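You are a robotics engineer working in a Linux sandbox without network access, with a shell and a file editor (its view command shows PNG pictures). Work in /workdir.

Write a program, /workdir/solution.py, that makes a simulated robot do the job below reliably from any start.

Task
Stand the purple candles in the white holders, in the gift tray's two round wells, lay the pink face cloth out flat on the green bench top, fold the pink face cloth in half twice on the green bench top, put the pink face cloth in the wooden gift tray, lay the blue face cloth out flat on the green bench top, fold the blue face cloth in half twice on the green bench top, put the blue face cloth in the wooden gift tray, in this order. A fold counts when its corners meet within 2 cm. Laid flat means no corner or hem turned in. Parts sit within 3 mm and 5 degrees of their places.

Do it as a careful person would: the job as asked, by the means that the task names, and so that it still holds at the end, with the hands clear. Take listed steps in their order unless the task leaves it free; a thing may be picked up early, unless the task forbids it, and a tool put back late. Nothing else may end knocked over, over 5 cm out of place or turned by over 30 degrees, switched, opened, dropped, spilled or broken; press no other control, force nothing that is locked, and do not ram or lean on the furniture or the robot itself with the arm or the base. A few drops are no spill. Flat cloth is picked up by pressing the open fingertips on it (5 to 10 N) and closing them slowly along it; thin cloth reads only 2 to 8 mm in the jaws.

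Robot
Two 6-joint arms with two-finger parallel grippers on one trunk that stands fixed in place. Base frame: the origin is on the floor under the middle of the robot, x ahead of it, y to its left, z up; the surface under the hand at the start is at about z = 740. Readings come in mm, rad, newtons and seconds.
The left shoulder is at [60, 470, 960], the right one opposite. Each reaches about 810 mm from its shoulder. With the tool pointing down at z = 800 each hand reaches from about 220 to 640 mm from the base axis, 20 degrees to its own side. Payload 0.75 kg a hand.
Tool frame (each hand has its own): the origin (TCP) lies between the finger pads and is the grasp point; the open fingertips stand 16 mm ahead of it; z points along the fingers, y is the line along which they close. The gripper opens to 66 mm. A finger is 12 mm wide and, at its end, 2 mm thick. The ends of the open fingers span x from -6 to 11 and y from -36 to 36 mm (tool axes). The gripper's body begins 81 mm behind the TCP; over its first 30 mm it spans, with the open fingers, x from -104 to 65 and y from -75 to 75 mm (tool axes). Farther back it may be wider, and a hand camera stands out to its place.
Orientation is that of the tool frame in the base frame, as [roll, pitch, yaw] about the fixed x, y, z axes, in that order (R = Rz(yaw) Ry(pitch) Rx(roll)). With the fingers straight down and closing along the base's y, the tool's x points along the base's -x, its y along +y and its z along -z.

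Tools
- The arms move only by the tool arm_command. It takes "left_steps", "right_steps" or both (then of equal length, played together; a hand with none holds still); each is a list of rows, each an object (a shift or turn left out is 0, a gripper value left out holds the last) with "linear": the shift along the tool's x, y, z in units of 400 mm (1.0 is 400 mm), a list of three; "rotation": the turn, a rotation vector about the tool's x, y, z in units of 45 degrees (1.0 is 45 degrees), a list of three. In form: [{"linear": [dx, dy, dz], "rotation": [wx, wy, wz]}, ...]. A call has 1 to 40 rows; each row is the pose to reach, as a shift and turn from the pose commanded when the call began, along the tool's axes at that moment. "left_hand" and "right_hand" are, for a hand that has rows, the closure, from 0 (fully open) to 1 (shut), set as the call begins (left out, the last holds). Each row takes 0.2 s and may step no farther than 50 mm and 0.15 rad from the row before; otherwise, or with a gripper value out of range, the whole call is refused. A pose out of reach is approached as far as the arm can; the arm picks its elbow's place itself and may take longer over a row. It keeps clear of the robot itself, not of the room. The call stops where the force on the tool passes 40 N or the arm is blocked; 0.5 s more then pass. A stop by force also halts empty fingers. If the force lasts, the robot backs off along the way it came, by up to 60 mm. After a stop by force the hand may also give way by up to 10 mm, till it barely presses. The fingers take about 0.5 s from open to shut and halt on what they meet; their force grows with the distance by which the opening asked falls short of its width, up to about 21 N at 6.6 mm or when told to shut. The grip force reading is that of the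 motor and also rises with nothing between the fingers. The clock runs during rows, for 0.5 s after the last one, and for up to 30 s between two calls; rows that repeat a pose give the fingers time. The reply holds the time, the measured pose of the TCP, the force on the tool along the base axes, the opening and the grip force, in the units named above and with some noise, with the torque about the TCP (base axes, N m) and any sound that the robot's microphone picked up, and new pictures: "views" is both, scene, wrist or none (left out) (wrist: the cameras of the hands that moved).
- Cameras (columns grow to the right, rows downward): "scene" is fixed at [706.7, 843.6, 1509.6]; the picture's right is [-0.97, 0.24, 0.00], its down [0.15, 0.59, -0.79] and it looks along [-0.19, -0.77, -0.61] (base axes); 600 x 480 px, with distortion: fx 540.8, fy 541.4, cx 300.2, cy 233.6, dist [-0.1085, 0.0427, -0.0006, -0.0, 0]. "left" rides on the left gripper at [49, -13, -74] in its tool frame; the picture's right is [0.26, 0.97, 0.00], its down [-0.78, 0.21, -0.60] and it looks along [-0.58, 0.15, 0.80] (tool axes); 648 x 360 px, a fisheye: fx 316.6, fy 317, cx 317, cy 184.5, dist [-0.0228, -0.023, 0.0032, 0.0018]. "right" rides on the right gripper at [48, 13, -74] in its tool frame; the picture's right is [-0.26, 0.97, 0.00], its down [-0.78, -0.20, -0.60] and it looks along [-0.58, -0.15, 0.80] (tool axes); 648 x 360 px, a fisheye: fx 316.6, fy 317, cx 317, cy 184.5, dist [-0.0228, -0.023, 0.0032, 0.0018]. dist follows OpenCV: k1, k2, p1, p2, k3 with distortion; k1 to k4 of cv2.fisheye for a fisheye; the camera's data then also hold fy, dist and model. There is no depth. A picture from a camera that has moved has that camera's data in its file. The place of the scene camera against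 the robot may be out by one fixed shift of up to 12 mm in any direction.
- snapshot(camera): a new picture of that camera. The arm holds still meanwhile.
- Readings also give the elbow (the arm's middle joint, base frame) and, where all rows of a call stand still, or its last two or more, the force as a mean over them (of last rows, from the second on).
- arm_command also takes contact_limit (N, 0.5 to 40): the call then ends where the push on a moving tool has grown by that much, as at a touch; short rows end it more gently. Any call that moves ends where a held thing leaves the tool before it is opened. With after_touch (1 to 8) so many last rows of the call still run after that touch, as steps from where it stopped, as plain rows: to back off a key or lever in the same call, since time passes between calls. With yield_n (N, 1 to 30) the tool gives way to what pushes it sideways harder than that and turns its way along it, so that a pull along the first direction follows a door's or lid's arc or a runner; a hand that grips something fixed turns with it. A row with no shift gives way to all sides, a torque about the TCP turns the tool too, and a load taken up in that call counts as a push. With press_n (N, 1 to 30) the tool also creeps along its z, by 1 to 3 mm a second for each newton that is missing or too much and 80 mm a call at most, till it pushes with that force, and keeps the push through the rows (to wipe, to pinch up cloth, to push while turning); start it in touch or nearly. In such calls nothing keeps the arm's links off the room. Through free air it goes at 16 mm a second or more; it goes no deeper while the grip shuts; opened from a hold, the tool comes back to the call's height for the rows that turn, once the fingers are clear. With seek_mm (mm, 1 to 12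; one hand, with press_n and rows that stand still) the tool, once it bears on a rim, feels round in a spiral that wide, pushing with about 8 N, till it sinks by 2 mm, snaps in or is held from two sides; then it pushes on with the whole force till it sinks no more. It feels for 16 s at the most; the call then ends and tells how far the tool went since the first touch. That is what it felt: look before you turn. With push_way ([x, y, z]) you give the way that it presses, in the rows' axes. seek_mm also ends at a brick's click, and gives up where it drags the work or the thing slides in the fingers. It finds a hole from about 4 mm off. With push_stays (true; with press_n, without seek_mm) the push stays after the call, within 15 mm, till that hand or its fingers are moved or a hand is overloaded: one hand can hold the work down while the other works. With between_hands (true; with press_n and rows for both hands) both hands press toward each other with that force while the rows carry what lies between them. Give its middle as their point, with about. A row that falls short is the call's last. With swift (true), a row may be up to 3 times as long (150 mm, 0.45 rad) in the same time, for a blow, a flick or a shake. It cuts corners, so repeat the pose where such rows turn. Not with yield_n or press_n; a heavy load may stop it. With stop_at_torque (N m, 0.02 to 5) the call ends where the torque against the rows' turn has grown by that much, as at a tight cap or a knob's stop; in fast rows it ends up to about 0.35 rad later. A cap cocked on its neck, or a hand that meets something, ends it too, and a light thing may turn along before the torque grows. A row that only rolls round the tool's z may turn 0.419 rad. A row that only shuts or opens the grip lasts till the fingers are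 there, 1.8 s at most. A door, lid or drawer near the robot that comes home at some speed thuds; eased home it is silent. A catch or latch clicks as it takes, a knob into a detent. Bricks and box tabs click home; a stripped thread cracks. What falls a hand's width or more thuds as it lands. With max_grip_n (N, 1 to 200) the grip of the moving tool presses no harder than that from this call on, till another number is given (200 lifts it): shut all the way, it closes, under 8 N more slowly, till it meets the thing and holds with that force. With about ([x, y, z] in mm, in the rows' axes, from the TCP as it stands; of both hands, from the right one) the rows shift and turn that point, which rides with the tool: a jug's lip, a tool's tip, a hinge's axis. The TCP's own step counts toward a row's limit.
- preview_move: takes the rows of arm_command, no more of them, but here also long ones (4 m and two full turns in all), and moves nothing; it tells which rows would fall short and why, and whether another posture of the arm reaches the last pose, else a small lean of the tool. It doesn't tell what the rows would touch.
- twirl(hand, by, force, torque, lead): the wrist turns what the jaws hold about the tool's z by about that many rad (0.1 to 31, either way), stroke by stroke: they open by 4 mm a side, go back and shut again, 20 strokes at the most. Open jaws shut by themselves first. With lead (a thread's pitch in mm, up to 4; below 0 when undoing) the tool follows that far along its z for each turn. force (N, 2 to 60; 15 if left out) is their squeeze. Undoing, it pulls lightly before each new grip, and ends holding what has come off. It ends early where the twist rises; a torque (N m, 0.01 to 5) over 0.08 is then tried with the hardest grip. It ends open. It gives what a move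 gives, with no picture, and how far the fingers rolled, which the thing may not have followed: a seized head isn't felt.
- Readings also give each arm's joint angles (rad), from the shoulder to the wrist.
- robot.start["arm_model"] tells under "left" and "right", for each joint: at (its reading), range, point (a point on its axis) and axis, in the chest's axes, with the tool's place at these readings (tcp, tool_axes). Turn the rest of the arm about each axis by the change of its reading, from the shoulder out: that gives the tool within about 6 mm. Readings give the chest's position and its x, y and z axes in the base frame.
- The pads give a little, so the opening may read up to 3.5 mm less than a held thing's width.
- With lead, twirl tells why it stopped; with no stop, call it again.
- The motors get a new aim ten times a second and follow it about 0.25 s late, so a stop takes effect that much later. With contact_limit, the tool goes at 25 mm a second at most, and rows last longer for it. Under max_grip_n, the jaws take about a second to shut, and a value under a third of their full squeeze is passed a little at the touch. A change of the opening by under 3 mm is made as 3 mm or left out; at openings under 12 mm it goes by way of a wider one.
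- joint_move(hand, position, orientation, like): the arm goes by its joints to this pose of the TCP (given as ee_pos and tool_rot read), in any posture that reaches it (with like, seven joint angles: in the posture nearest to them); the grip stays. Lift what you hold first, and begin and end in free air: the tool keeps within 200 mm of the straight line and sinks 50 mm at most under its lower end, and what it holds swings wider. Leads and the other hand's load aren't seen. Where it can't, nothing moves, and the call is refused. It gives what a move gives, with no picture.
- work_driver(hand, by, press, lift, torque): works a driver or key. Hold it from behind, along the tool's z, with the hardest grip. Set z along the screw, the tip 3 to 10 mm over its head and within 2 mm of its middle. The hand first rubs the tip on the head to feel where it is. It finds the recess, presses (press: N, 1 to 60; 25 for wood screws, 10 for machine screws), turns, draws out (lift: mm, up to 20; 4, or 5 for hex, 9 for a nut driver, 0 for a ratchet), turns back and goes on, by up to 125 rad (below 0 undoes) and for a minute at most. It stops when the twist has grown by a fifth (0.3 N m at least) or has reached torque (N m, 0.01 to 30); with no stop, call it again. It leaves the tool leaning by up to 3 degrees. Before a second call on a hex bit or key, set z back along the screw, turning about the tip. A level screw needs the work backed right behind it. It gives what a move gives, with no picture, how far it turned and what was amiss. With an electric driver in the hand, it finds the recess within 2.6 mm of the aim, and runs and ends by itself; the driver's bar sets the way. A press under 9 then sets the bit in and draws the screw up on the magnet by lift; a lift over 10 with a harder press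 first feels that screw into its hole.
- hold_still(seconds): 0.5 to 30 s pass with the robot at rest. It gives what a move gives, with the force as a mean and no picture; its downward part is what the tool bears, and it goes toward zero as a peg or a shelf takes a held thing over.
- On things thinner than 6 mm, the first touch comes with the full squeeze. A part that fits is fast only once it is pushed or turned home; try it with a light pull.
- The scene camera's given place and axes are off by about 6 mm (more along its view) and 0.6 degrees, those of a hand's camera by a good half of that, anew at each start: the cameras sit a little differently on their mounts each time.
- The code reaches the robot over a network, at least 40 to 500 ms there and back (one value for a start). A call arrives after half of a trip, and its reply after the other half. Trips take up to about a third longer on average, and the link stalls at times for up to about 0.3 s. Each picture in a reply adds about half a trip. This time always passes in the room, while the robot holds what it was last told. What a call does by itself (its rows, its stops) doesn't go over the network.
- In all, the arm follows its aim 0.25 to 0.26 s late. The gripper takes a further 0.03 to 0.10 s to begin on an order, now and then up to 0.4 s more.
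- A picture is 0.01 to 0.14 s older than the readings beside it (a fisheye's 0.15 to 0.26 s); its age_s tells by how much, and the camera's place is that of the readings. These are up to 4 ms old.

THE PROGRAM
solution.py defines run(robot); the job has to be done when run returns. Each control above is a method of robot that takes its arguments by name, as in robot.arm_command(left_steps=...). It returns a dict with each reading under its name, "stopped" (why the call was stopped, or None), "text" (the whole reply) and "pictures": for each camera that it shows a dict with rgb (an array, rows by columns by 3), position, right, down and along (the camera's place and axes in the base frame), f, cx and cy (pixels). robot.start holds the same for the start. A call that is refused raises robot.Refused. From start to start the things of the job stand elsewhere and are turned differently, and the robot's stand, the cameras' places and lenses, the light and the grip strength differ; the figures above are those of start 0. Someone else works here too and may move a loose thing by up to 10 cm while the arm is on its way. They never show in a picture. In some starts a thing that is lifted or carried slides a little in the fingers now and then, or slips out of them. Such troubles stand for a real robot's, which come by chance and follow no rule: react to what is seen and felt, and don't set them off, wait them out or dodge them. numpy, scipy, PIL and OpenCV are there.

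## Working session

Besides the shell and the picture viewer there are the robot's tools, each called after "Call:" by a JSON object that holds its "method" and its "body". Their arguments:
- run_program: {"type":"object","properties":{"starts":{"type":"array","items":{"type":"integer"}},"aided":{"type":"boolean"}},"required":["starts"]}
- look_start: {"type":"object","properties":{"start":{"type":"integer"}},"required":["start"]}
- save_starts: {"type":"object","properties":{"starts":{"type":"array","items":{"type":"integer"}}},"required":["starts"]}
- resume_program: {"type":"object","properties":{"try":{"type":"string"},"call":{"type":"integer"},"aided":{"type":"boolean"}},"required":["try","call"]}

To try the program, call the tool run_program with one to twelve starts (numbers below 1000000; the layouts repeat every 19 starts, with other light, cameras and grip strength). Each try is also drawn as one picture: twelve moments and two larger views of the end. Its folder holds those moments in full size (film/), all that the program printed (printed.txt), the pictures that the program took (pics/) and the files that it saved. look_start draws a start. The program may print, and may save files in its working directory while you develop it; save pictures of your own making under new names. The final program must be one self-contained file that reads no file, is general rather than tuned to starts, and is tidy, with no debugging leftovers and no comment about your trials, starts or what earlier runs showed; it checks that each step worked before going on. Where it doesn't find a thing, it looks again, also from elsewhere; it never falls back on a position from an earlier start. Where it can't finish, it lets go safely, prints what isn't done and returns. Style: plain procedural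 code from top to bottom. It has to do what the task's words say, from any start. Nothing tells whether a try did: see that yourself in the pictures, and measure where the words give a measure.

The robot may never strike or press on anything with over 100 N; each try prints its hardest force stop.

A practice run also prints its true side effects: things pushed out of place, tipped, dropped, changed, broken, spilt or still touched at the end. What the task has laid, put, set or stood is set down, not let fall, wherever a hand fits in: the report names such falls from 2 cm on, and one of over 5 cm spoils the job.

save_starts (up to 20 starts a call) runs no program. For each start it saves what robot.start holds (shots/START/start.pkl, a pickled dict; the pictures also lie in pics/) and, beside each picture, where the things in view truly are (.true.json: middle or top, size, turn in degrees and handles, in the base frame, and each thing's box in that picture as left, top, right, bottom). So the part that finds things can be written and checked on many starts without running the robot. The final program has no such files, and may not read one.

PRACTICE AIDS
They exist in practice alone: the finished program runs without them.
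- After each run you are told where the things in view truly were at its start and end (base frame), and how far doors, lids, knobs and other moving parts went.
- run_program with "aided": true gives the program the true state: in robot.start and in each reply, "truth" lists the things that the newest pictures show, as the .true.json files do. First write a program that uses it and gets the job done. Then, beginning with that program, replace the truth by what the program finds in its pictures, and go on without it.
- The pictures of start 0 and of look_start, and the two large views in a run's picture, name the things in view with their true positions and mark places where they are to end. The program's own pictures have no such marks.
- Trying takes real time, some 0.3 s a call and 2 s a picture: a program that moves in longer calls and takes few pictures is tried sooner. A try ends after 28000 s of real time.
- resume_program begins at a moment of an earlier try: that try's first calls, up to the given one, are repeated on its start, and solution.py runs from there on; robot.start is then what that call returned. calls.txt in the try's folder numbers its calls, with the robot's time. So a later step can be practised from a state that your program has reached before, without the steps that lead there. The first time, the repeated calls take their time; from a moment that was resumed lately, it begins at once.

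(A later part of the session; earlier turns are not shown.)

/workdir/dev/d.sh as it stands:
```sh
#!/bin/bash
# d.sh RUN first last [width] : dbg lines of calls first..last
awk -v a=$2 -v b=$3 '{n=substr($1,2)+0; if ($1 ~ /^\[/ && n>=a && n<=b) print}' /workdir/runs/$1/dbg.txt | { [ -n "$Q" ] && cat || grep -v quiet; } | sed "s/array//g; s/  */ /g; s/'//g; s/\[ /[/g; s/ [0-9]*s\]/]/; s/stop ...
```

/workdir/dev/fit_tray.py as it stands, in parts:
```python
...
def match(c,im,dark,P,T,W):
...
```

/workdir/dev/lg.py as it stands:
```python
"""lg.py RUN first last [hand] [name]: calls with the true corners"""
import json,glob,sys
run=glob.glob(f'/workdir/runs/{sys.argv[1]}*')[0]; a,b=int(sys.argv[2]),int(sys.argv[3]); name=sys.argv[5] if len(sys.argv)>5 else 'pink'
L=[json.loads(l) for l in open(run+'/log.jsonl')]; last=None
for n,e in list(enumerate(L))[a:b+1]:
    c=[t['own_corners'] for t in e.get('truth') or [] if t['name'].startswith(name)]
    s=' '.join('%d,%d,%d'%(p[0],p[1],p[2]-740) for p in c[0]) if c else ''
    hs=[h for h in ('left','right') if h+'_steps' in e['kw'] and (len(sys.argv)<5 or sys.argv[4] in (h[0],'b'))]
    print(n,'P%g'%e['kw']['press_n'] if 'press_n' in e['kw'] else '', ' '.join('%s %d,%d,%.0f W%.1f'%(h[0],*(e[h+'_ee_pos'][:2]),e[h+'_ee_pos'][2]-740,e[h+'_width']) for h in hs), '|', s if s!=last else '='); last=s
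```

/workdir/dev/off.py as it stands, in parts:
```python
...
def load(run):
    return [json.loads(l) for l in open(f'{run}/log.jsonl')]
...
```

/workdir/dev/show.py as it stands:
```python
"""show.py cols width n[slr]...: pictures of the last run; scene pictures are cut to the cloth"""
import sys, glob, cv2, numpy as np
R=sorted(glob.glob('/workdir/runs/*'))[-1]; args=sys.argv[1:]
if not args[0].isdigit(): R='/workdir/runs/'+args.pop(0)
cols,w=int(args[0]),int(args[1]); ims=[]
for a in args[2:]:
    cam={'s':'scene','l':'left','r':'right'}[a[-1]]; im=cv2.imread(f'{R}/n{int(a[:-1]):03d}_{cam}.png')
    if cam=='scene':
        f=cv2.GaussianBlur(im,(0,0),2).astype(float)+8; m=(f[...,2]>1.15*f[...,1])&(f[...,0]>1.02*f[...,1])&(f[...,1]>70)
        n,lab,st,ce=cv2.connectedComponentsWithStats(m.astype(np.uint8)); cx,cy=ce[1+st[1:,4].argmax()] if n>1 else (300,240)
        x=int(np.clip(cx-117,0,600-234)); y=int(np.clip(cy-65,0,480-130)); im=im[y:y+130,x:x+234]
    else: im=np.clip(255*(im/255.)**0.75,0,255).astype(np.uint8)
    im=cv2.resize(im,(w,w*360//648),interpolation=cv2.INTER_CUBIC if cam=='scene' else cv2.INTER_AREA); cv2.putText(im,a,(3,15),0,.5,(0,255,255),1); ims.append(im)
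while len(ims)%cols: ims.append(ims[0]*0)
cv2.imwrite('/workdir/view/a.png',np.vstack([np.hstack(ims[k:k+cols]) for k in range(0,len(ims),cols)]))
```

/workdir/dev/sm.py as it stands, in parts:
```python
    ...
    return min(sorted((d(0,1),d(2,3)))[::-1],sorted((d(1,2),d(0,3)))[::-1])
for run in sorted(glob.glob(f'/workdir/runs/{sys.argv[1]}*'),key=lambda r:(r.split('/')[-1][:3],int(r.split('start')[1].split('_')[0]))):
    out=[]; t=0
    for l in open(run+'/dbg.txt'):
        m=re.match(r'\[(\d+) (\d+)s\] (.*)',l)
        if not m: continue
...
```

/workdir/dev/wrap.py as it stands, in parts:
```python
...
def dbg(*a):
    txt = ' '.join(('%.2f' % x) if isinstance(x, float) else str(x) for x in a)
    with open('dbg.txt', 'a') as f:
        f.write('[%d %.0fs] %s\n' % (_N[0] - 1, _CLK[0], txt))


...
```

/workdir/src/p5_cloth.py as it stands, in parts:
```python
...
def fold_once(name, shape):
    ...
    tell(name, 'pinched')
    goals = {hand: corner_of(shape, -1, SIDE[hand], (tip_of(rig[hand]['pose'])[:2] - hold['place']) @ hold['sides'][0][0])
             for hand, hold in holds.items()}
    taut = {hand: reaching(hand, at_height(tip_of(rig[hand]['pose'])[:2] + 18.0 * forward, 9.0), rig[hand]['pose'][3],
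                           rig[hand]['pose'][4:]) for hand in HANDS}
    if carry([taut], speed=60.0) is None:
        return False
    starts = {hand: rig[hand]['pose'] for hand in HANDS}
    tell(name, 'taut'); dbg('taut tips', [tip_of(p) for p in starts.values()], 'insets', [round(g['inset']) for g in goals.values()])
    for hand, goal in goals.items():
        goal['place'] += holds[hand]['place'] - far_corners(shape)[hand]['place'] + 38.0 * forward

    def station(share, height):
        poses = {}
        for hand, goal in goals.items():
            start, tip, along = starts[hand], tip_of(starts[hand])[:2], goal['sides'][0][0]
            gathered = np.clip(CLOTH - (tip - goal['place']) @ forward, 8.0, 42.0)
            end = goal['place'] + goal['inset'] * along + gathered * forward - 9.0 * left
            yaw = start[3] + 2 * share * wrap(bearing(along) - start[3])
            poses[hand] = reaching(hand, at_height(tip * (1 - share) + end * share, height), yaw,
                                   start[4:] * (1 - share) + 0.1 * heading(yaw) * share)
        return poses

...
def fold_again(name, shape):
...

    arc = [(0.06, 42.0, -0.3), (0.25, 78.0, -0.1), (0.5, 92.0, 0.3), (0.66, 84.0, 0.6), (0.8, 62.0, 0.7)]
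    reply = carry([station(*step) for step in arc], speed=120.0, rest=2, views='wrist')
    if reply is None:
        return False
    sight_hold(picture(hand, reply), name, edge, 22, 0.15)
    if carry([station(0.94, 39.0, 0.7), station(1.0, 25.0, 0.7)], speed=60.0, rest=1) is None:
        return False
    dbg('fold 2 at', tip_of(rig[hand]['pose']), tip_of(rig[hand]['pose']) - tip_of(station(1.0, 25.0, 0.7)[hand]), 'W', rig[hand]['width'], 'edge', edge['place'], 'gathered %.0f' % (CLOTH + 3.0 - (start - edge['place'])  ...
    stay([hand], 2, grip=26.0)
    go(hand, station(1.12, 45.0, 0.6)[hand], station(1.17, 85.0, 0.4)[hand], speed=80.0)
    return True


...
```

```bash
cd /workdir && python3 - <<'EOF'
import json,glob
for run in sorted(glob.glob('/workdir/runs/029*')):
    L=[json.loads(l) for l in open(run+'/log.jsonl')]
    for n,e in enumerate(L):
        if e.get('stopped') and ('left the tool' in e['stopped'] or 'passed its' in e['stopped']):
            print(run[-11:],n,e['stopped'][11:75],{k:v for k,v in e['kw'].items()},[ (h[0],[round(v) for v in e[h+'_ee_pos']],L[n-1][h+'_width'],e[h+'_width']) for h in ('left','right') if h+'_steps' in e['kw']])
EOF
dev/d.sh 029_start15 42 44 250; dev/d.sh 029_start14 52 60 | grep -v "held \|foot"
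```

```text
/029_start0 241 row 4 (right hand): the held thing left the tool; the commanded  {'left_steps': 15, 'right_steps': 15} [('l', [369, 282, 834], 3.0, 2.7), ('r', [289, 69, 819], 2.1, 0.0)]
/029_start1 146 row 1 (right hand): the force on the tool passed its limit at 40 {'press_n': 5.5, 'push_way': [-0.08914324486031573, -0.7537512130975653, 0.65108570146312], 'right_steps': 4, 'right_hand': 1.0} [('r', [382, 82, 768], 22.1, 11.0)]
029_start15 44 row 3 (right hand): the held thing left the tool; the commanded  {'right_steps': 3} [('r', [337, 26, 868], 48.0, 0.0)]
/029_start5 208 row 3 (left hand): the held thing left the tool; the commanded p {'left_steps': 15} [('l', [411, 13, 844], 3.8, 0.0)]
/029_start6 161 row 2 (left hand): the held thing left the tool; the commanded p {'press_n': 5.5, 'push_way': [0.17577606511793875, 0.29379586761483806, 0.9395673276056907], 'left_steps': 3, 'left_hand': 0.7606204453880667} [('l', [358, 68, 760], 23.2, 15.7)]
/029_start6 174 row 3 (right hand): the force on the tool passed its limit at 40 {'press_n': 5.5, 'push_way': [0.003990830455086941, -0.3118874454629487, 0.9501106749399644], 'right_steps': 3, 'right_hand': 0.43161950948168826} [('r', [365, 88, 768], 50.7, 37.5)]
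/029_start7 143 row 3 (left hand): the held thing left the tool; the commanded p {'press_n': 5.5, 'push_way': [0.21347524026769152, 0.24368351962125043, 0.9460690588205763], 'left_steps': 3, 'left_hand': 0.7606204453880667} [('l', [383, 65, 760], 21.2, 16.6)]
/029_start7 181 row 3 (left hand): the held thing left the tool; the commanded p {'left_steps': 32} [('l', [421, 84, 854], 2.2, 0.0)]
/029_start7 190 row 4 (left hand): the held thing left the tool; the commanded p {'left_steps': 32} [('l', [419, 74, 873], 2.2, 0.0)]
/029_start8 82 row 4 (right hand): the force on the tool passed its limit at 40 {'right_steps': 4} [('r', [332, -228, 839], 37.2, 37.8)]
/029_start9 218 row 19 (left hand): the held thing left the tool; the commanded  {'left_steps': 19} [('l', [398, 307, 766], 2.4, 0.0)]
/029_start9 239 row 6 (left hand): the held thing left the tool; the commanded p {'left_steps': 15, 'right_steps': 15} [('l', [507, 172, 951], 2.0, 0.0), ('r', [514, -59, 947], 2.4, 2.2)]
/029_start9 243 row 16 (right hand): the held thing left the tool; the commanded {'right_steps': 16} [('r', [385, 11, 1126], 2.2, 0.0)]
[43] held holder 47 [0.2 1.5 -10.8] [0.1 0.7] top [333.3 29.1 806.7] [-0.3 0.8]
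[44] STOPPED row 3 (right hand): the held thing left the tool; the commanded pose is now the measured one
[52] down [-1.5 -1.4 -17.8]
[54] seated holder 18 [0.7 0.6 -0. ] [-0.2 1.4 -1.4]
[55] seated holder 61 [-0.8 -0.8 0. ] [-2.1 -1.2 0.9]
[56] tray [124] [495. -288.4 0. ] 0.43 0.94
[56] parts [(candle, ([501.3, -27.1])), (candle, ([273.3, 42.9]))]
[56] stand candle 0 right [273.3 42.9] 1.18 0.00
[58] pick right candle expected [273.3 42.9] seen [310.3 87.9] [308. 88.5 794.9] 66
[59] SHORT right row 2 (row 2: joint 2 at its end (1 is at the shoulder); short by 4.0 mm and 0.0 rad)
[59] pick right candle expected [308. 88.5] seen [311. 85.5] [311.3 88.3 795.7] 52
[60] SHORT right row 1 (row 1: joint 2 at its end (1 is at the shoulder); short by 22.0 mm and 0.0 rad)
[60] pick right candle expected [311.3 88.3] seen [307.3 84.3] [307.6 87.6 795.3] 56
```

```bash
cd /workdir && python3 - <<'EOF'
import json,glob
L=[json.loads(l) for l in open('/workdir/runs/029_start14/log.jsonl')]
for n in list(range(56,64))+[69,70,71,72]:
    e=L[n]; print(n,e['kw'],[round(v) for v in e['right_ee_pos']],e['right_joint angles'],[round(v) for v in e['left_ee_pos']],e.get('stopped'))
print([ (k,v) for k,v in L[61].items() if 'reach' in k])
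import pickle
m=pickle.load(open('/workdir/shots/14/start.pkl','rb'))['arm_model']['right']; print(m['range'])
EOF
```

```text
56 {'views': 'scene', 'right_steps': 8} [250, -451, 1004] [0.11, -0.539, 0.0, 2.258, -0.01, 1.436, 0.138] [244, 448, 1006] None
57 {'right_steps': 15, 'right_hand': 0.0} [272, 47, 867] [1.192, 0.857, 0.0, 0.866, -0.026, 1.44, 0.037] [244, 448, 1006] None
58 {'views': 'wrist', 'right_steps': 3} [276, 50, 845] [1.182, 0.892, 0.0, 0.873, -0.012, 1.388, 0.033] [244, 448, 1006] None
59 {'views': 'wrist', 'right_steps': 5} [299, 77, 845] [1.164, 1.201, 0.0, 0.264, -0.014, 1.691, 0.012] [244, 448, 1006] None
60 {'views': 'wrist', 'right_steps': 3} [299, 78, 846] [1.164, 1.215, 0.0, 0.234, -0.014, 1.703, 0.01] [244, 448, 1006] None
61 {'views': 'scene', 'right_steps': 17} [298, 75, 847] [1.164, 1.218, 0.0, 0.222, -0.016, 1.728, 0.003] [244, 448, 1006] None
62 {'left_steps': 12, 'left_hand': 0.0} [303, 72, 849] [1.157, 1.215, 0.0, 0.222, -0.021, 1.731, -0.007] [296, 165, 910] None
63 {'views': 'wrist', 'left_steps': 7} [303, 72, 849] [1.157, 1.215, 0.0, 0.222, -0.021, 1.731, -0.007] [297, 165, 910] None
69 {'left_steps': 3, 'left_hand': 1.0} [306, 70, 850] [1.152, 1.213, 0.0, 0.222, -0.023, 1.735, 0.012] [294, 162, 907] None
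70 {'left_steps': 2, 'left_hand': 0.0} [308, 70, 851] [1.148, 1.211, 0.0, 0.222, -0.024, 1.735, -0.007] [298, 165, 907] None
71 {'views': 'scene', 'left_steps': 16, 'right_steps': 16} [306, 68, 852] [1.15, 1.213, 0.0, 0.216, -0.024, 1.749, -0.009] [297, 164, 907] None
72 {'left_steps': 4, 'left_hand': 0.0} [306, 68, 852] [1.15, 1.213, 0.0, 0.215, -0.024, 1.752, -0.009] [298, 164, 908] None
[('right hand out of reach, approached as far as the arm can', 'row 1 (row 1: joint 2 at its end (1 is at the shoulder); short by 10.0 mm and 0.0 rad)')]
[[-3.05433, 3.05433], [-1.81514, 1.22173], [0.0, 0.0], [0.03491, 3.10669], [-3.05433, 3.05433], [-1.8326, 2.19911], [-3.05433, 3.05433]]
```

```bash
cd /workdir && cat > dev/fs.py <<'EOF'
"""fs.py RUNPREFIX: fold errors. Corners named by the flat state: nl nr (near, bottom layer) fl fr (far)"""
import sys, glob, re, numpy as np
def rd(x):
    return np.array([[int(v) for v in p.split(',')] for p in re.findall(r'-?\d+,-?\d+,-?\d+',x)],float)
f=lambda v:'%3d,%3d'%(v[0],v[1])
for run in sorted(glob.glob(f'/workdir/runs/{sys.argv[1]}*'),key=lambda r:(r.split('/')[-1][:3],int(r.split('start')[1].split('_')[0]))):
    line=''; 
    for l in open(run+'/dbg.txt'):
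        m=re.match(r'\[(\d+) (\d+)s\] (.*)',l)
        if not m: continue
        n,t,x=m.groups()
        if x.startswith('TRUTH folds 0'):
            if line: print(line); line=''
            c=rd(x); o=np.argsort(c[:,0]); near,far=o[:2],o[2:]
            nr,nl=near[np.argsort(c[near,1])]; fr,fl=far[np.argsort(c[far,1])]; c0=c
            ax=(c[fl]+c[fr]-c[nl]-c[nr])[:2]; ax/=np.hypot(*ax); A=np.array([ax,[-ax[1],ax[0]]]); n0=n
        elif x.startswith('goals'): g=x.split('gathered')[1].strip()
        elif x.startswith('taut tips'): ins=x.split('insets')[1].strip()
        elif x.startswith('TRUTH down'): cd=rd(x)
        elif x.startswith('TRUTH folds 1'):
            c=rd(x); line='%s %3s g%-8s i%-8s F1 L %s R %s'%(run.split('start')[1].rjust(2),n0,g.replace(' ',''),ins.replace(' ',''),f(A@(c[fl]-c[nl])[:2]),f(A@(c[fr]-c[nr])[:2]))
        elif x.startswith('fold 2 at'): line+=' g'+x.split()[-1]
        elif x.startswith('TRUTH folds 2') or x.startswith('TRUTH folds 3'):
            c=rd(x); line+=' | %s '%('F2' if 'folds 2' in x else 'T')+' '.join(f((c[k]-c[nr])[:2]) for k in (fr,fl,nl))
    if line: print(line)
EOF
python3 dev/fs.py 02[89]
```

```text
 2   2 g[13,30]  i[21,25]  F1 L  -2,-10 R   9, -5 g33 | F2   8, -4  12,  0  14,  3 | T   7,-13  12, -5   9, -1
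 0 154 g[18,8]   i[24,19]  F1 L   7,-12 R  17,-10 g28 | F2  17,-10  28,-24  22,-24 | T   1, 17  13,  6   9,  1
 0 284 g[27,13]  i[20,21]  F1 L -11,-12 R  10, -8 g32 | F2  10,-12  10,  3  20,  0 | T   1,  2  -1, 15  10, 14
 1 111 g[23,0]   i[20,22]  F1 L   0,-18 R  17,-11 g35 | F2  20, -6   2, 23  -5, 25 | T  13, -1  -6, 31 -13, 35
 1 222 g[20,9]   i[19,20]  F1 L   1,-16 R   3, -4 g34 | F2   4, -6   4,  6  -1,  9 | T   5, -7   3,  8  -3, 14
 6 142 g[16,17]  i[21,21]  F1 L  -4,-13 R   6,-13 g24 | F2   8,-13  11,-10  17,-11 | T   7,  6  11,  7  17, 10
 6 235 g[14,7]   i[23,19]  F1 L  -9,-13 R   6,-12 g28 | F2   4, -7   5, -3  13,  4 | T   0, 11   2, 14   6, 25
 7 124 g[28,25]  i[27,21]  F1 L  -7,-19 R   0,-11 g30 | F2   1,-12   5, 15  10,  5 | T   5, -2  -2, 20   4, 17
 7 219 g[8,12]   i[22,21]  F1 L   3,-13 R  17,-12 g24 | F2  18,-11  17,  5  17,  8 | T  15,  2  14, 18  13, 18
 8 156 g[23,33]  i[21,26]  F1 L  10,-23 R  42,-24 g50 | F2  41,-27  28, 49  19, 44
11 159 g[16,23]  i[24,21]  F1 L -13,-23 R   2, -8 g43 | F2   0,-12   3, 14  19, 10 | T  14,-18  21, 21  34, 22
11 321 g[15,9]   i[24,19]  F1 L  10,-18 R   0,  3 g38
12 156 g[19,11]  i[21,20]  F1 L  -5,-20 R   5,-10
```

```bash
cd /workdir && python3 dev/show.py 029_start0 4 480 161l 161r 167l 182r 291l 291r 297l 312r && cp view/a.png view/b.png && python3 dev/show.py 029_start1 4 480 118l 118r 124l 139r 229l 229r 235l 250r && python3 -c "
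import cv2,numpy as np
cv2.imwrite('/workdir/view/a.png',np.vstack([cv2.imread('/workdir/view/b.png'),cv2.imread('/workdir/view/a.png')]))"
```

```text
(no output)
```

View /workdir/view/a.png

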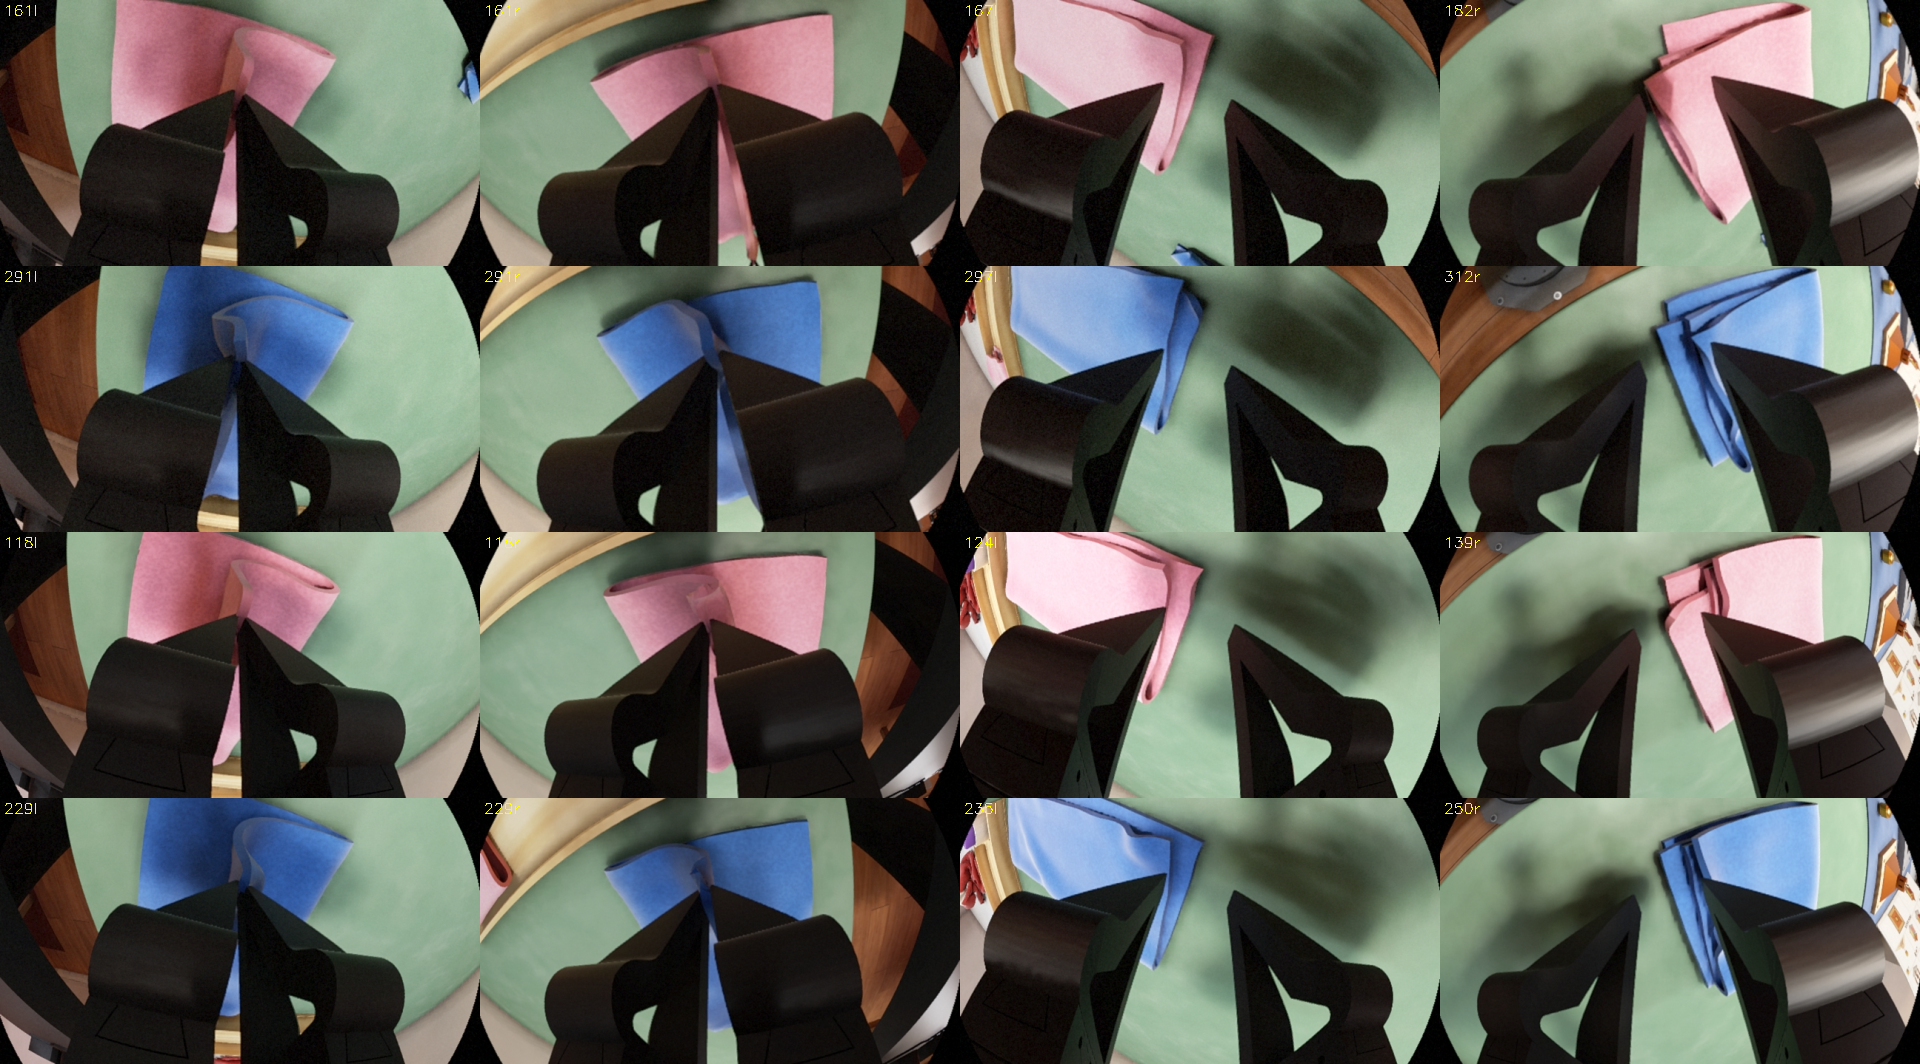

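```bash
cd /workdir && cat > dev/fs2.py <<'EOF'
import sys, glob, re, numpy as np
def rd(x):
    return np.array([[int(v) for v in p.split(',')] for p in re.findall(r'-?\d+,-?\d+,-?\d+',x)],float)
def arrs(x): return [np.array(eval(a)) for a in re.findall(r'array\((\[.*?\])\)',x)]
f=lambda v:','.join('%3d'%round(x) for x in v)
print('            sight-true | taut: corner-tip, len | arc corner-near | down: tip-near, corner-tip | final corner-tip | near moved')
for run in sorted(glob.glob(f'/workdir/runs/{sys.argv[1]}*'),key=lambda r:(r.split('/')[-1][:3],int(r.split('start')[1].split('_')[0]))):
    for l in open(run+'/dbg.txt'):
        m=re.match(r'\[(\d+) (\d+)s\] (.*)',l)
        if not m: continue
        n,t,x=m.groups()
        if x.startswith('TRUTH folds 0'):
            c=rd(x); o=np.argsort(c[:,0]); near,far=o[:2],o[2:]
            nr,nl=near[np.argsort(c[near,1])]; fr,fl=far[np.argsort(c[far,1])]; n0=n; W=[]
        elif x.startswith('pinched'): W.append((x.split(' z ')[1].split()[0],x.split()[-1]))
        elif x.startswith('goals'): G=arrs(x)
        elif x.startswith('taut tips'): T=arrs(x)
        elif x.startswith('TRUTH taut'): ct=rd(x)
        elif x.startswith('TRUTH arc'): ca=rd(x)
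        elif x.startswith('TRUTH down'): cd=rd(x)
        elif x.startswith('fold 1 at'): D=arrs(x)[:2]
        elif x.startswith('TRUTH folds 1'):
            c=rd(x)
            for k,(h,ne,fa) in enumerate((('L',nl,fl),('R',nr,fr))):
                off=np.r_[G[k]-ca[ne,:2],740]
                print(run.split('start')[1].rjust(2),n0,h,f(off[:2]),'|',f(ct[fa]-(T[k]-off)),'%3d'%np.hypot(*(ct[fa]-ct[ne])[:2]),'|',f((D[k]-off-cd[ne])[:2]),' ',f(cd[fa]-(D[k]-off)),'|',f((c[fa]-(D[k]-off))[:2]),'|',f((c[ne]-ca[ne])[:2]),'z,W',*W[k])
EOF
python3 dev/fs2.py 029
```

```text
            sight-true | taut: corner-tip, len | arc corner-near | down: tip-near, corner-tip | final corner-tip | near moved
 0 154 L   3, -5 |   0,  7,  4 239 |  26,-28     0,  6,  3 | -16, 16 |   0, -1 z,W 1.5 3.00
 0 154 R   0,  2 |   8,-19,  4 255 |  18,  5    -2,-14,  4 |   4,-17 |  -4, -1 z,W 3.1 3.60
 0 284 L   0, -8 |  -4, 14, 11 227 |  34,-26    -7, 12, 12 | -44, 13 |   0,  0 z,W 0.7 6.90
 0 284 R  -1,  2 |   2,-14, 14 244 |  18,  9     0, -9, 14 |  -6,-18 |  -2,  0 z,W 2.2 3.00
 1 111 L  -1,-10 |   2, -2,  4 239 |  24,-26    -1, -4,  4 | -21,  8 |   6, -1 z,W -0.6 2.70
 1 111 R   4, -3 |   0,-18, -2 249 |  26,  9     4,-19,  2 |  -8,-20 | -16,  1 z,W 5.0 2.70
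 1 222 L  -3,-12 |   7, -1,  7 244 |  17,-32    -2,-10,  6 |  -3, 16 |  15,  2 z,W 0.8 1.90
 1 222 R   4, -4 |  -4,-10,  3 244 |  15,  9    -2,-12,  6 | -13,-10 |  -6,  5 z,W -0.6 2.70
 6 142 L   1, -1 |   0,  9,  1 241 |  21,-29    -2,  9,  2 | -23, 15 |   0,  0 z,W 2.2 2.50
 6 142 R  -3,  2 |   4,-18, 11 243 |  19, 11     3,-17, 13 | -15,-20 |  -6,  3 z,W 0.6 2.80
 6 235 L   2,  0 |  -1, 10,  4 241 |  14,-30     4,  7,  8 | -26, 18 |  -1,  0 z,W 2.0 2.20
 6 235 R  -4,  1 |   1,-25, -4 253 |  12, 11    -4,-27,  0 |  -6,-24 |  -2,  1 z,W 0.2 3.60
 7 124 L  -2,-27 |  -4,  4, -2 227 |  44,-22   -12, -1, 17 | -56,  2 |  -4,  1 z,W 1.2 3.20
 7 124 R  -6, -5 |   5,-15,  0 232 |  55,  0     3,-17,  0 | -56,-14 | -17,  2 z,W -1.7 2.50
 7 219 L  -1, -2 |   1, 13, -1 253 |  14,-28    -1, 15,  3 |  -9, 15 |   0, -2 z,W 1.0 3.20
 7 219 R  -7, -5 |   0,-15,  9 242 |  22, 14    -1,-14, 10 |  -4,-26 |  -8, -2 z,W 0.7 2.20
 8 156 L   0,-12 |   4,  0,  0 244 |  27,-26     0,  6,  5 | -16,  2 |   0,  0 z,W 3.3 3.40
 8 156 R  13,-10 |  15,-15,  3 232 |  39, 12    25,-15, 10 |   4,-36 |  -1,  0 z,W 3.3 3.90
11 159 L  -2,  3 |   1, 13, -1 242 |  25,-33     3,  5,  0 | -41, 10 |  -8, -1 z,W 0.4 2.20
11 159 R   5,  4 |  -3,-16, 11 232 |  28, 14    -1,-18, 15 | -26,-23 |  -4, -1 z,W 2.0 3.00
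11 321 L  -1,  4 |   4, 20,  0 252 |  21,-29    -2, 12,  5 |  -9, 12 |   2,  0 z,W 1.2 3.30
11 321 R   4, 12 |   0, -8,  0 247 |  14, 11     1,-10,  3 | -15, -8 |  -2,  0 z,W 2.3 2.20
12 156 L  -3, -8 |   4,  9, 16 242 |  22,-29    -4,  0, 15 | -20, 13 |   7,  6 z,W -4.7 3.80
12 156 R  -5,  2 |  -3,-11, 10 242 |  17,  7    -2,-12, 13 | -15,-14 |  -5,  5 z,W -0.0 2.40
```

```bash
cd /workdir && dev/d.sh 029_start7 124 136 210; python3 dev/lg.py 029_start7 129 135 b; grep -h "fold 1 at" runs/029*/dbg.txt | sed "s/array//g; s/  */ /g" | cut -d']' -f5- | cut -c1-70
```

```text
[124] TRUTH folds 0 pink 548,100,6 552,-157,3 302,-161,6 292,88,9 sides [257, 250, 249, 256] spread 358 open 0.98 top 14
[124] SHAPE 0 [253.5 250. ] misfit 7 area 0.94 [426. -34.7]
[129] pinched left [549.1 71.9 755.8 -1.5 0. -0.4] z 1.2 [2.9 -9.9 1.9] W 3.20
[129] pinched right [540. -147.6 756.3 1.6 -0. 0.2] z -1.7 [0.6 3.6 -1.4] W 2.50
[129] TRUTH pinched pink 550,90,3 552,-153,1 328,-158,5 338,99,9 sides [243, 224, 257, 212] spread 332 open 0.90 top 27
[130] TRUTH taut pink 566,92,5 569,-154,6 337,-161,5 339,96,9 sides [246, 232, 257, 227] spread 341 open 0.93 top 23
[130] taut tips [([567.9, 60.5, 747.3]), ([557.9, -144.1, 745.5])] insets [27, 21]
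[131] TRUTH arc pink 391,81,60 399,-168,59 332,-161,5 340,96,9 sides [249, 67, 257, 53] spread 270 open 0.51 top 68
[131] goals [([338.3, 68.6]), ([326.3, -166.2])] gathered [28, 25]
[132] TRUTH down pink 374,74,29 374,-174,17 316,-157,5 342,97,10 sides [248, 60, 255, 39] spread 272 open 0.51 top 29
[132] fold 1 at [([383.8, 47.5, 752.2]), ([365.3, -162.6, 756.8])] [([16.3, 13.8, -0.8]), ([14.8, -9. , 3.8])]
[135] TRUTH folds 1 pink 329,77,11 315,-171,15 315,-159,4 336,97,8 sides [248, 12, 257, 21] spread 268 open 0.52 top 17
[135] SHAPE 1 [124.7 260.1] misfit 6 area 0.49 [384.8 -43.8]
129 P6.5 l 550,58,18 W3.2 r 545,-137,17 W2.5 | 550,90,3 552,-153,1 328,-158,5 338,99,9
130  l 565,61,22 W3.2 r 563,-138,22 W2.5 | 566,92,5 569,-154,6 337,-161,5 339,96,9
131  l 395,44,68 W3.2 r 394,-150,75 W2.5 | 391,81,60 399,-168,59 332,-161,5 340,96,9
132  l 382,42,28 W3.2 r 370,-155,33 W2.5 | 374,74,29 374,-174,17 316,-157,5 342,97,10
133  l 377,42,22 W30.2 r 365,-158,28 W29.5 | 370,74,45 368,-179,12 314,-157,5 341,97,9
134  l 376,42,70 W30.2 r 366,-160,75 W29.5 | 329,77,11 315,-171,15 315,-159,4 336,97,8
135  l 239,433,284 W30.2 r 240,-433,266 W29.5 | =
 [([ 4.6, 1.8, -0.9]), ([ 3.3, -4. , -0.9])]
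 [([4.9, 0.7, 1.5]), ([ 3.3, -3.3, 0.5])]
 [([4.3, 2.1, 1.9]), ([ 2.6, -2.8, 0.1])]
 [([1.7, 0.1, 0. ]), ([-0.4, 0.6, 0.3])]
 [([ 3.7, -0.4, 1. ]), ([1.1, 1.6, 0.8])]
 [([ 5.3, 2. , -0.7]), ([ 4.2, -0. , 1.6])]
 [([ 3.1, 3.2, -0.8]), ([ 4.2, -2.7, 1.4])]
 [([2.1, 0.2, 2.9]), ([ 1.2, -2.8, -0.2])]
 [([2.8, 3.1, 3.2]), ([0.4, 2.6, 1.5])]
 [([16.3, 13.8, -0.8]), ([14.8, -9. , 3.8])]
 [([5.2, 1.5, 3. ]), ([1.9, 0.7, 2.3])]
 [([2.7, 3.6, 0. ]), ([ 6. , -4.5, 2.8])]
 [([3.1, 2.6, 0.5]), ([ 3.2, -1.3, 0.6])]
```

```bash
cd /workdir && cat > dev/fs3.py <<'EOF'
import sys, glob, re, json, numpy as np
def rd(x):
    return np.array([[int(v) for v in p.split(',')] for p in re.findall(r'-?\d+,-?\d+,-?\d+',x)],float)
def nums(x): return [np.array([float(v) for v in a.split()]) for a in re.findall(r'\[([-\d. ]+)\]',x)]
f=lambda v:','.join('%3d'%round(x) for x in v)
print('       depth W  | edge-true | dragged len nl-nr fl-fr | down: tip-edge(y), nl-tip fl-tip | final nl-tip, fl-tip | nr,fr moved | tip err')
for run in sorted(glob.glob(f'/workdir/runs/{sys.argv[1]}*'),key=lambda r:(r.split('/')[-1][:3],int(r.split('start')[1].split('_')[0]))):
    L=[json.loads(l) for l in open(run+'/log.jsonl')]
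    def tr(n): return np.array([t['own_corners'] for t in L[n]['truth'] if t['name'].startswith(name)][0])-[0,0,740]
    for l in open(run+'/dbg.txt'):
        m=re.match(r'\[(\d+) (\d+)s\] (.*)',l)
        if not m: continue
        n,t,x=m.groups(); n=int(n)
        if x.startswith('TRUTH folds 0'):
            c=rd(x); o=np.argsort(c[:,0]); near,far=o[:2],o[2:]; name=x.split()[3]
            nr,nl=near[np.argsort(c[near,1])]; fr,fl=far[np.argsort(c[far,1])]; n0=n
        elif x.startswith('scooped left'): dep=x.split()[5],x.split()[7]
        elif x.startswith('TRUTH dragged'): cg=rd(x)
        elif x.startswith('fold 2 at'):
            tip,err,edge=nums(x); cd=tr(n); ca=tr(n-1); g=x.split()[-1]
        elif x.startswith('TRUTH folds 2'):
            c=rd(x); ey=min(ca[nr,1],ca[fr,1]); off=np.r_[0,edge[1]-ey,740]; tp=tip-off
            print(run.split('start')[1].rjust(2),n0,*dep,'g',g,'| %3d |'%off[1],'%3d %3d |'%(cg[nl,1]-cg[nr,1],cg[fl,1]-cg[fr,1]),'%3d '%(tp[1]-ey),f((cd[nl]-tp)[1:]),' ',f((cd[fl]-tp)[1:]),'|',f([(c[nl]-tp)[1],(c[fl]-tp)[1]]),'|',f([(c-ca)[nr,1],(c-ca)[fr,1]]),'|',f(err))
EOF
python3 dev/fs3.py 029
```

```text
       depth W  | edge-true | dragged len nl-nr fl-fr | down: tip-edge(y), nl-tip fl-tip | final nl-tip, fl-tip | nr,fr moved | tip err
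 0 154 33.7 7.50 g 28 | -12 | 249 248 |  23    5, 16   -29,  8 | -38,-38 |  -1, -1 |   2, -4,  4
 0 284 30.4 7.20 g 32 |  -3 | 248 248 |  32   10, 25   -16,  6 | -23,-20 |  -1, -2 |   1,  1, -1
 1 111 30.5 8.00 g 35 |  -1 | 252 232 |  36    5, 18   -12, -4 | -22,-24 | -17,-17 |   2,  1,  0
 1 222 30.2 6.70 g 34 |  -6 | 249 239 |  33    6, 14   -23,  3 | -34,-37 | -14,-15 |   1,  1, -1
 6 142 28.8 8.10 g 24 |   0 | 249 250 |  25   22, 14   -20,  6 | -24,-24 |   0, -1 |   2,  1, -1
 6 235 31.1 5.60 g 28 |  -3 | 238 249 |  29  -13, 11   -19, 11 | -17,-24 |   0,  1 |   2,  2,  0
 7 124 29.1 8.30 g 30 |   4 | 248 244 |  30   25, 20    -3, -2 | -14, -4 |   0,  0 |   1,  1, -1
 7 219 30.4 7.20 g 24 |   3 | 247 248 |  25   14, 18    -6,  4 |  -8,-10 |   0, -1 |   2,  1,  0
 8 156 27.5 7.00 g 50 |  49 | 247 250 |  43   64, 35    37, 10 |  27, 32 |   0,  0 |   1,  0,  0
11 159 31.2 7.80 g 43 |   6 | 249 247 |  43   14, 16   -18,-10 | -27,-23 |  -6, -6 |   2,  0,  0
```

```bash
cd /workdir && python3 dev/show.py 029_start7 3 640 239l 241l 247r 144l 146l 152r && python3 dev/lg.py 029_start7 234 245 l blue
```

```text
[ WARN:0@0.008] global loadsave.cpp:275 findDecoder imread_('/workdir/runs/029_start7/n239_left.png'): can't open/read file: check file path/integrity
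Traceback (most recent call last):
  File "/workdir/dev/show.py", line 12, in <module>
    else: im=np.clip(255*(im/255.)**0.75,0,255).astype(np.uint8)
                          ~~^~~~~
TypeError: unsupported operand type(s) for /: 'NoneType' and 'float'
```

View /workdir/view/a.png

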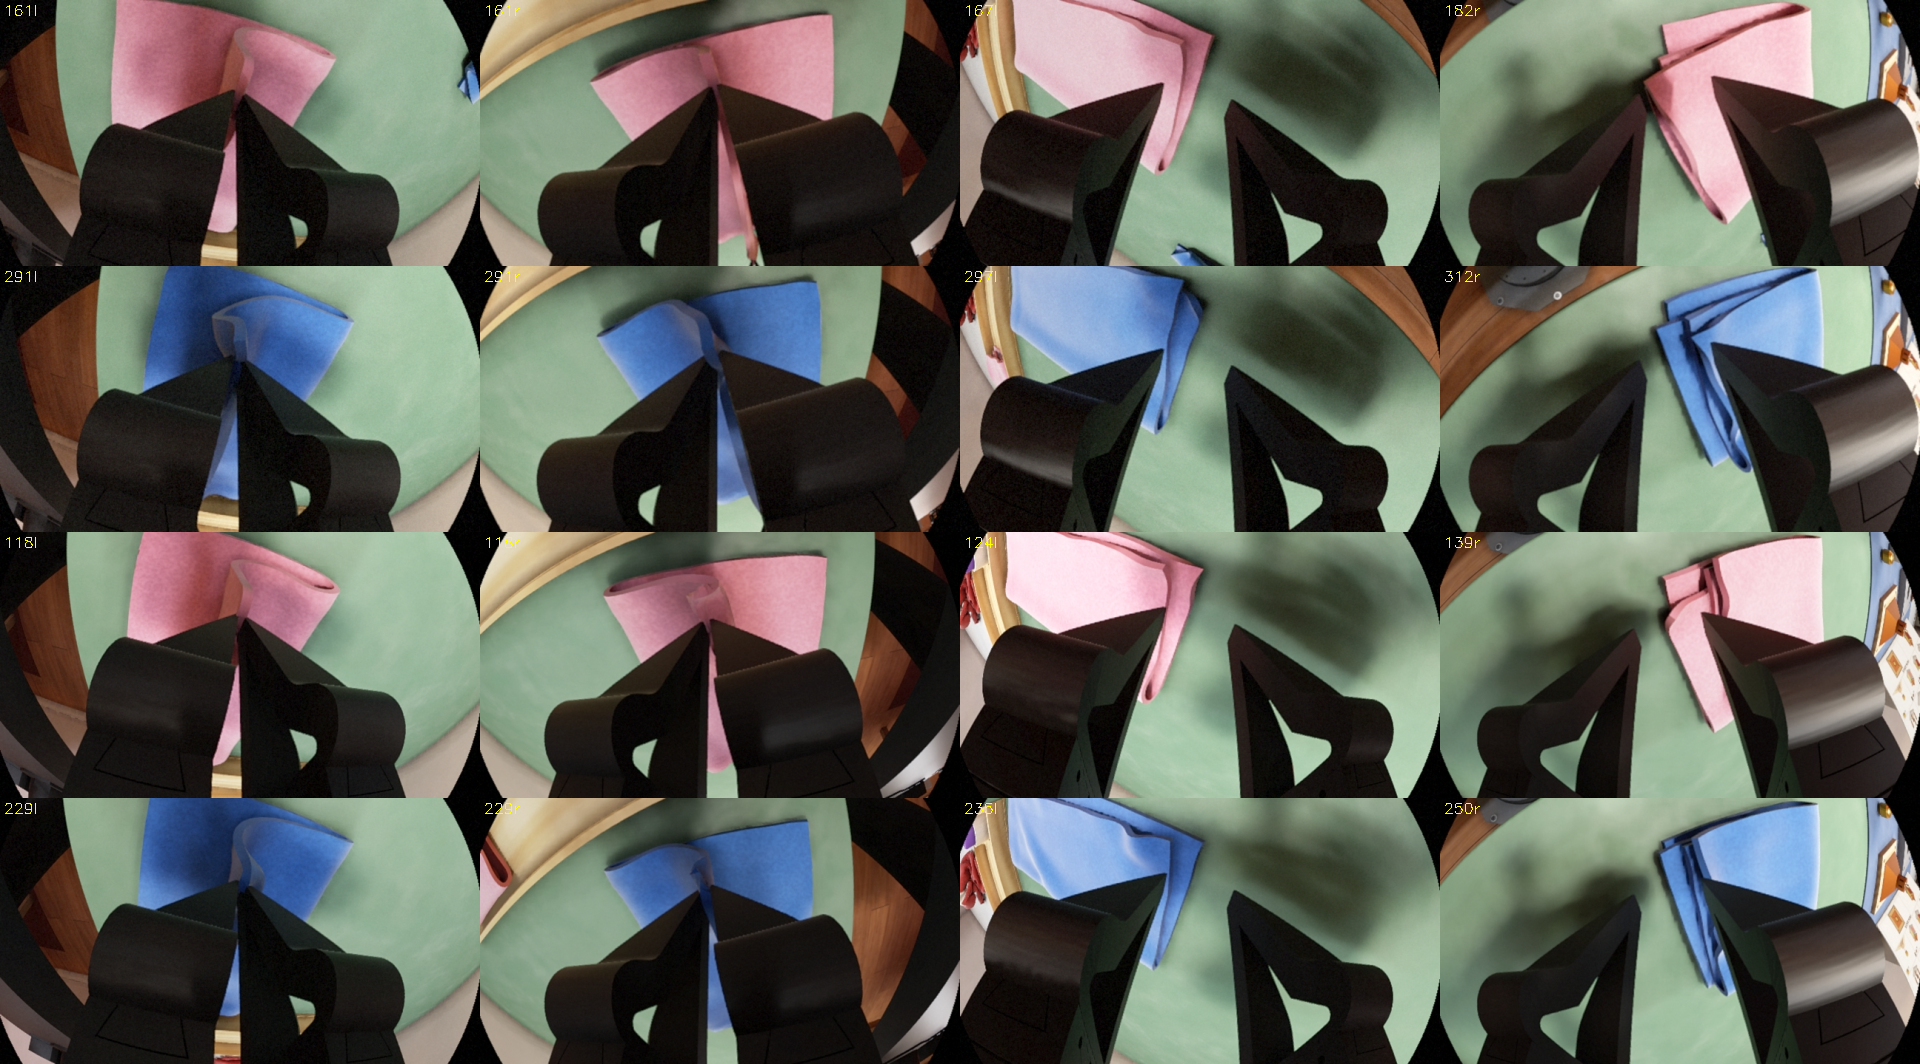

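```bash
cd /workdir && ls runs/029_start7 | grep "n2[34]" | tr '\n' ' '; python3 dev/lg.py 029_start7 233 245 l blue;  python3 dev/show.py 029_start7 4 480 233l 240l 241l 247r 138l 145l 146l 152r
```

```text
n230_scene.png n231_left.png n232_left.png n233_left.png n240_left.png n240_scene.png n241_left.png n245_scene.png n246_right.png n247_right.png n248_right.png 233  l 377,93,60 W30.2 | 326,74,15 322,87,10 316,-168,9 334,-180,10
234  l 364,72,20 W45.7 | 328,73,18 322,87,10 316,-168,9 334,-180,10
235 P5.5 l 364,72,20 W45.7 | =
236 P5.5 l 369,59,20 W32.0 | 334,69,16 331,83,10 315,-163,9 332,-174,10
237 P5.5 l 369,57,20 W22.7 | 339,69,23 338,79,10 315,-163,9 332,-174,10
238 P5.5 l 370,58,18 W14.0 | 337,69,18 343,80,9 315,-163,9 332,-174,10
239 P5.5 l 371,56,18 W7.2 | 340,67,21 344,76,10 315,-163,9 332,-174,10
240  l 365,303,24 W6.1 | 331,308,22 337,318,7 306,71,9 323,60,11
241  l 360,118,72 W5.8 | 319,121,61 326,148,73 306,72,9 324,62,11
242  l 363,76,38 W5.8 | 322,82,29 333,102,43 306,72,9 324,61,10
243  l 363,75,38 W25.9 | 323,79,23 324,84,34 306,72,9 324,61,10
244  l 359,45,96 W25.9 | 323,77,16 323,80,26 306,72,9 324,61,10
245  l 246,445,273 W25.9 | =
```

View /workdir/view/a.png

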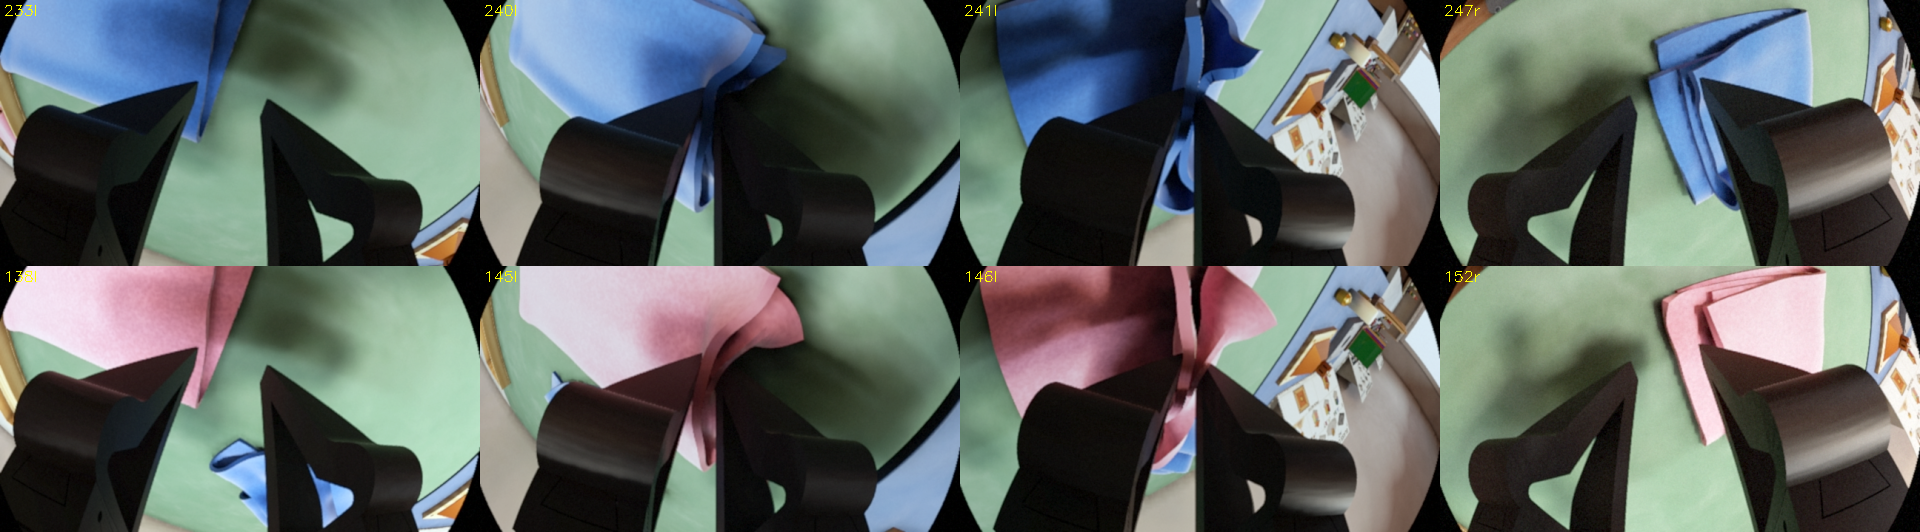

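```bash
cd /workdir && python3 dev/lg.py 029_start7 126 130 b; python3 dev/lg.py 029_start0 286 290 b blue; python3 dev/lg.py 029_start11 161 165 b; python3 dev/lg.py 029_start1 113 119 b;  python3 dev/show.py 029_start7 2 640 126l 126r
```

```text
126  l 550,89,58 W30.2 r 548,-151,63 W29.5 | 548,100,6 552,-157,3 302,-161,6 292,88,9
127  l 546,61,18 W30.2 r 544,-139,18 W29.5 | 553,97,7 552,-157,3 302,-161,6 295,92,9
128 P6.5 l 549,60,17 W30.6 r 545,-138,17 W29.9 | 555,95,8 552,-157,4 302,-161,6 298,94,9
129 P6.5 l 550,58,18 W3.2 r 545,-137,17 W2.5 | 550,90,3 552,-153,1 328,-158,5 338,99,9
130  l 565,61,22 W3.2 r 563,-138,22 W2.5 | 566,92,5 569,-154,6 337,-161,5 339,96,9
286  l 517,100,64 W30.3 r 542,-143,59 W29.7 | 516,104,15 264,81,11 286,-169,9 538,-148,9
287  l 511,86,20 W30.3 r 533,-132,17 W29.7 | 514,105,9 264,81,11 286,-169,9 538,-148,9
288 P6.5 l 513,85,20 W30.6 r 534,-132,17 W30.0 | 515,104,10 264,81,11 286,-169,9 538,-148,9
289 P6.5 l 512,83,20 W6.9 r 533,-129,17 W3.0 | 518,102,10 287,87,11 298,-167,8 534,-140,16
290  l 531,85,23 W3.6 r 550,-127,19 W2.7 | 529,104,16 302,90,11 308,-164,8 551,-139,18
161  l 555,73,60 W29.6 r 546,-178,68 W30.0 | 300,75,7 288,-175,7 544,-193,3 556,65,3
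162  l 554,55,21 W30.0 r 544,-170,26 W30.3 | 302,77,6 288,-175,7 544,-193,3 560,63,3
163 P6.5 l 556,52,18 W30.0 r 545,-169,26 W30.3 | 305,79,6 289,-176,7 545,-192,3 562,60,3
164 P6.5 l 556,50,18 W2.2 r 545,-167,25 W3.0 | 317,77,6 307,-181,7 541,-182,13 555,50,1
165  l 567,49,18 W1.9 r 562,-171,28 W3.0 | 326,70,5 326,-187,7 558,-186,15 568,49,1
113 P6.5 l 452,76,23 W4.5 | 389,83,10 408,56,9 395,63,17 382,306,24
114  l 379,21,381 W4.2 | 352,37,319 348,39,236 381,43,93 442,-18,138
115  l 382,306,39 W4.2 | 351,271,3 282,209,3 380,101,3 440,75,17
116  l 380,307,37 W49.7 | 351,270,3 278,206,3 380,101,3 440,74,17
117  l 384,305,80 W49.7 | =
118  l 248,445,269 W49.7 | =
119  l 380,338,129 W29.7 r 451,6,95 W30.1 | =
```

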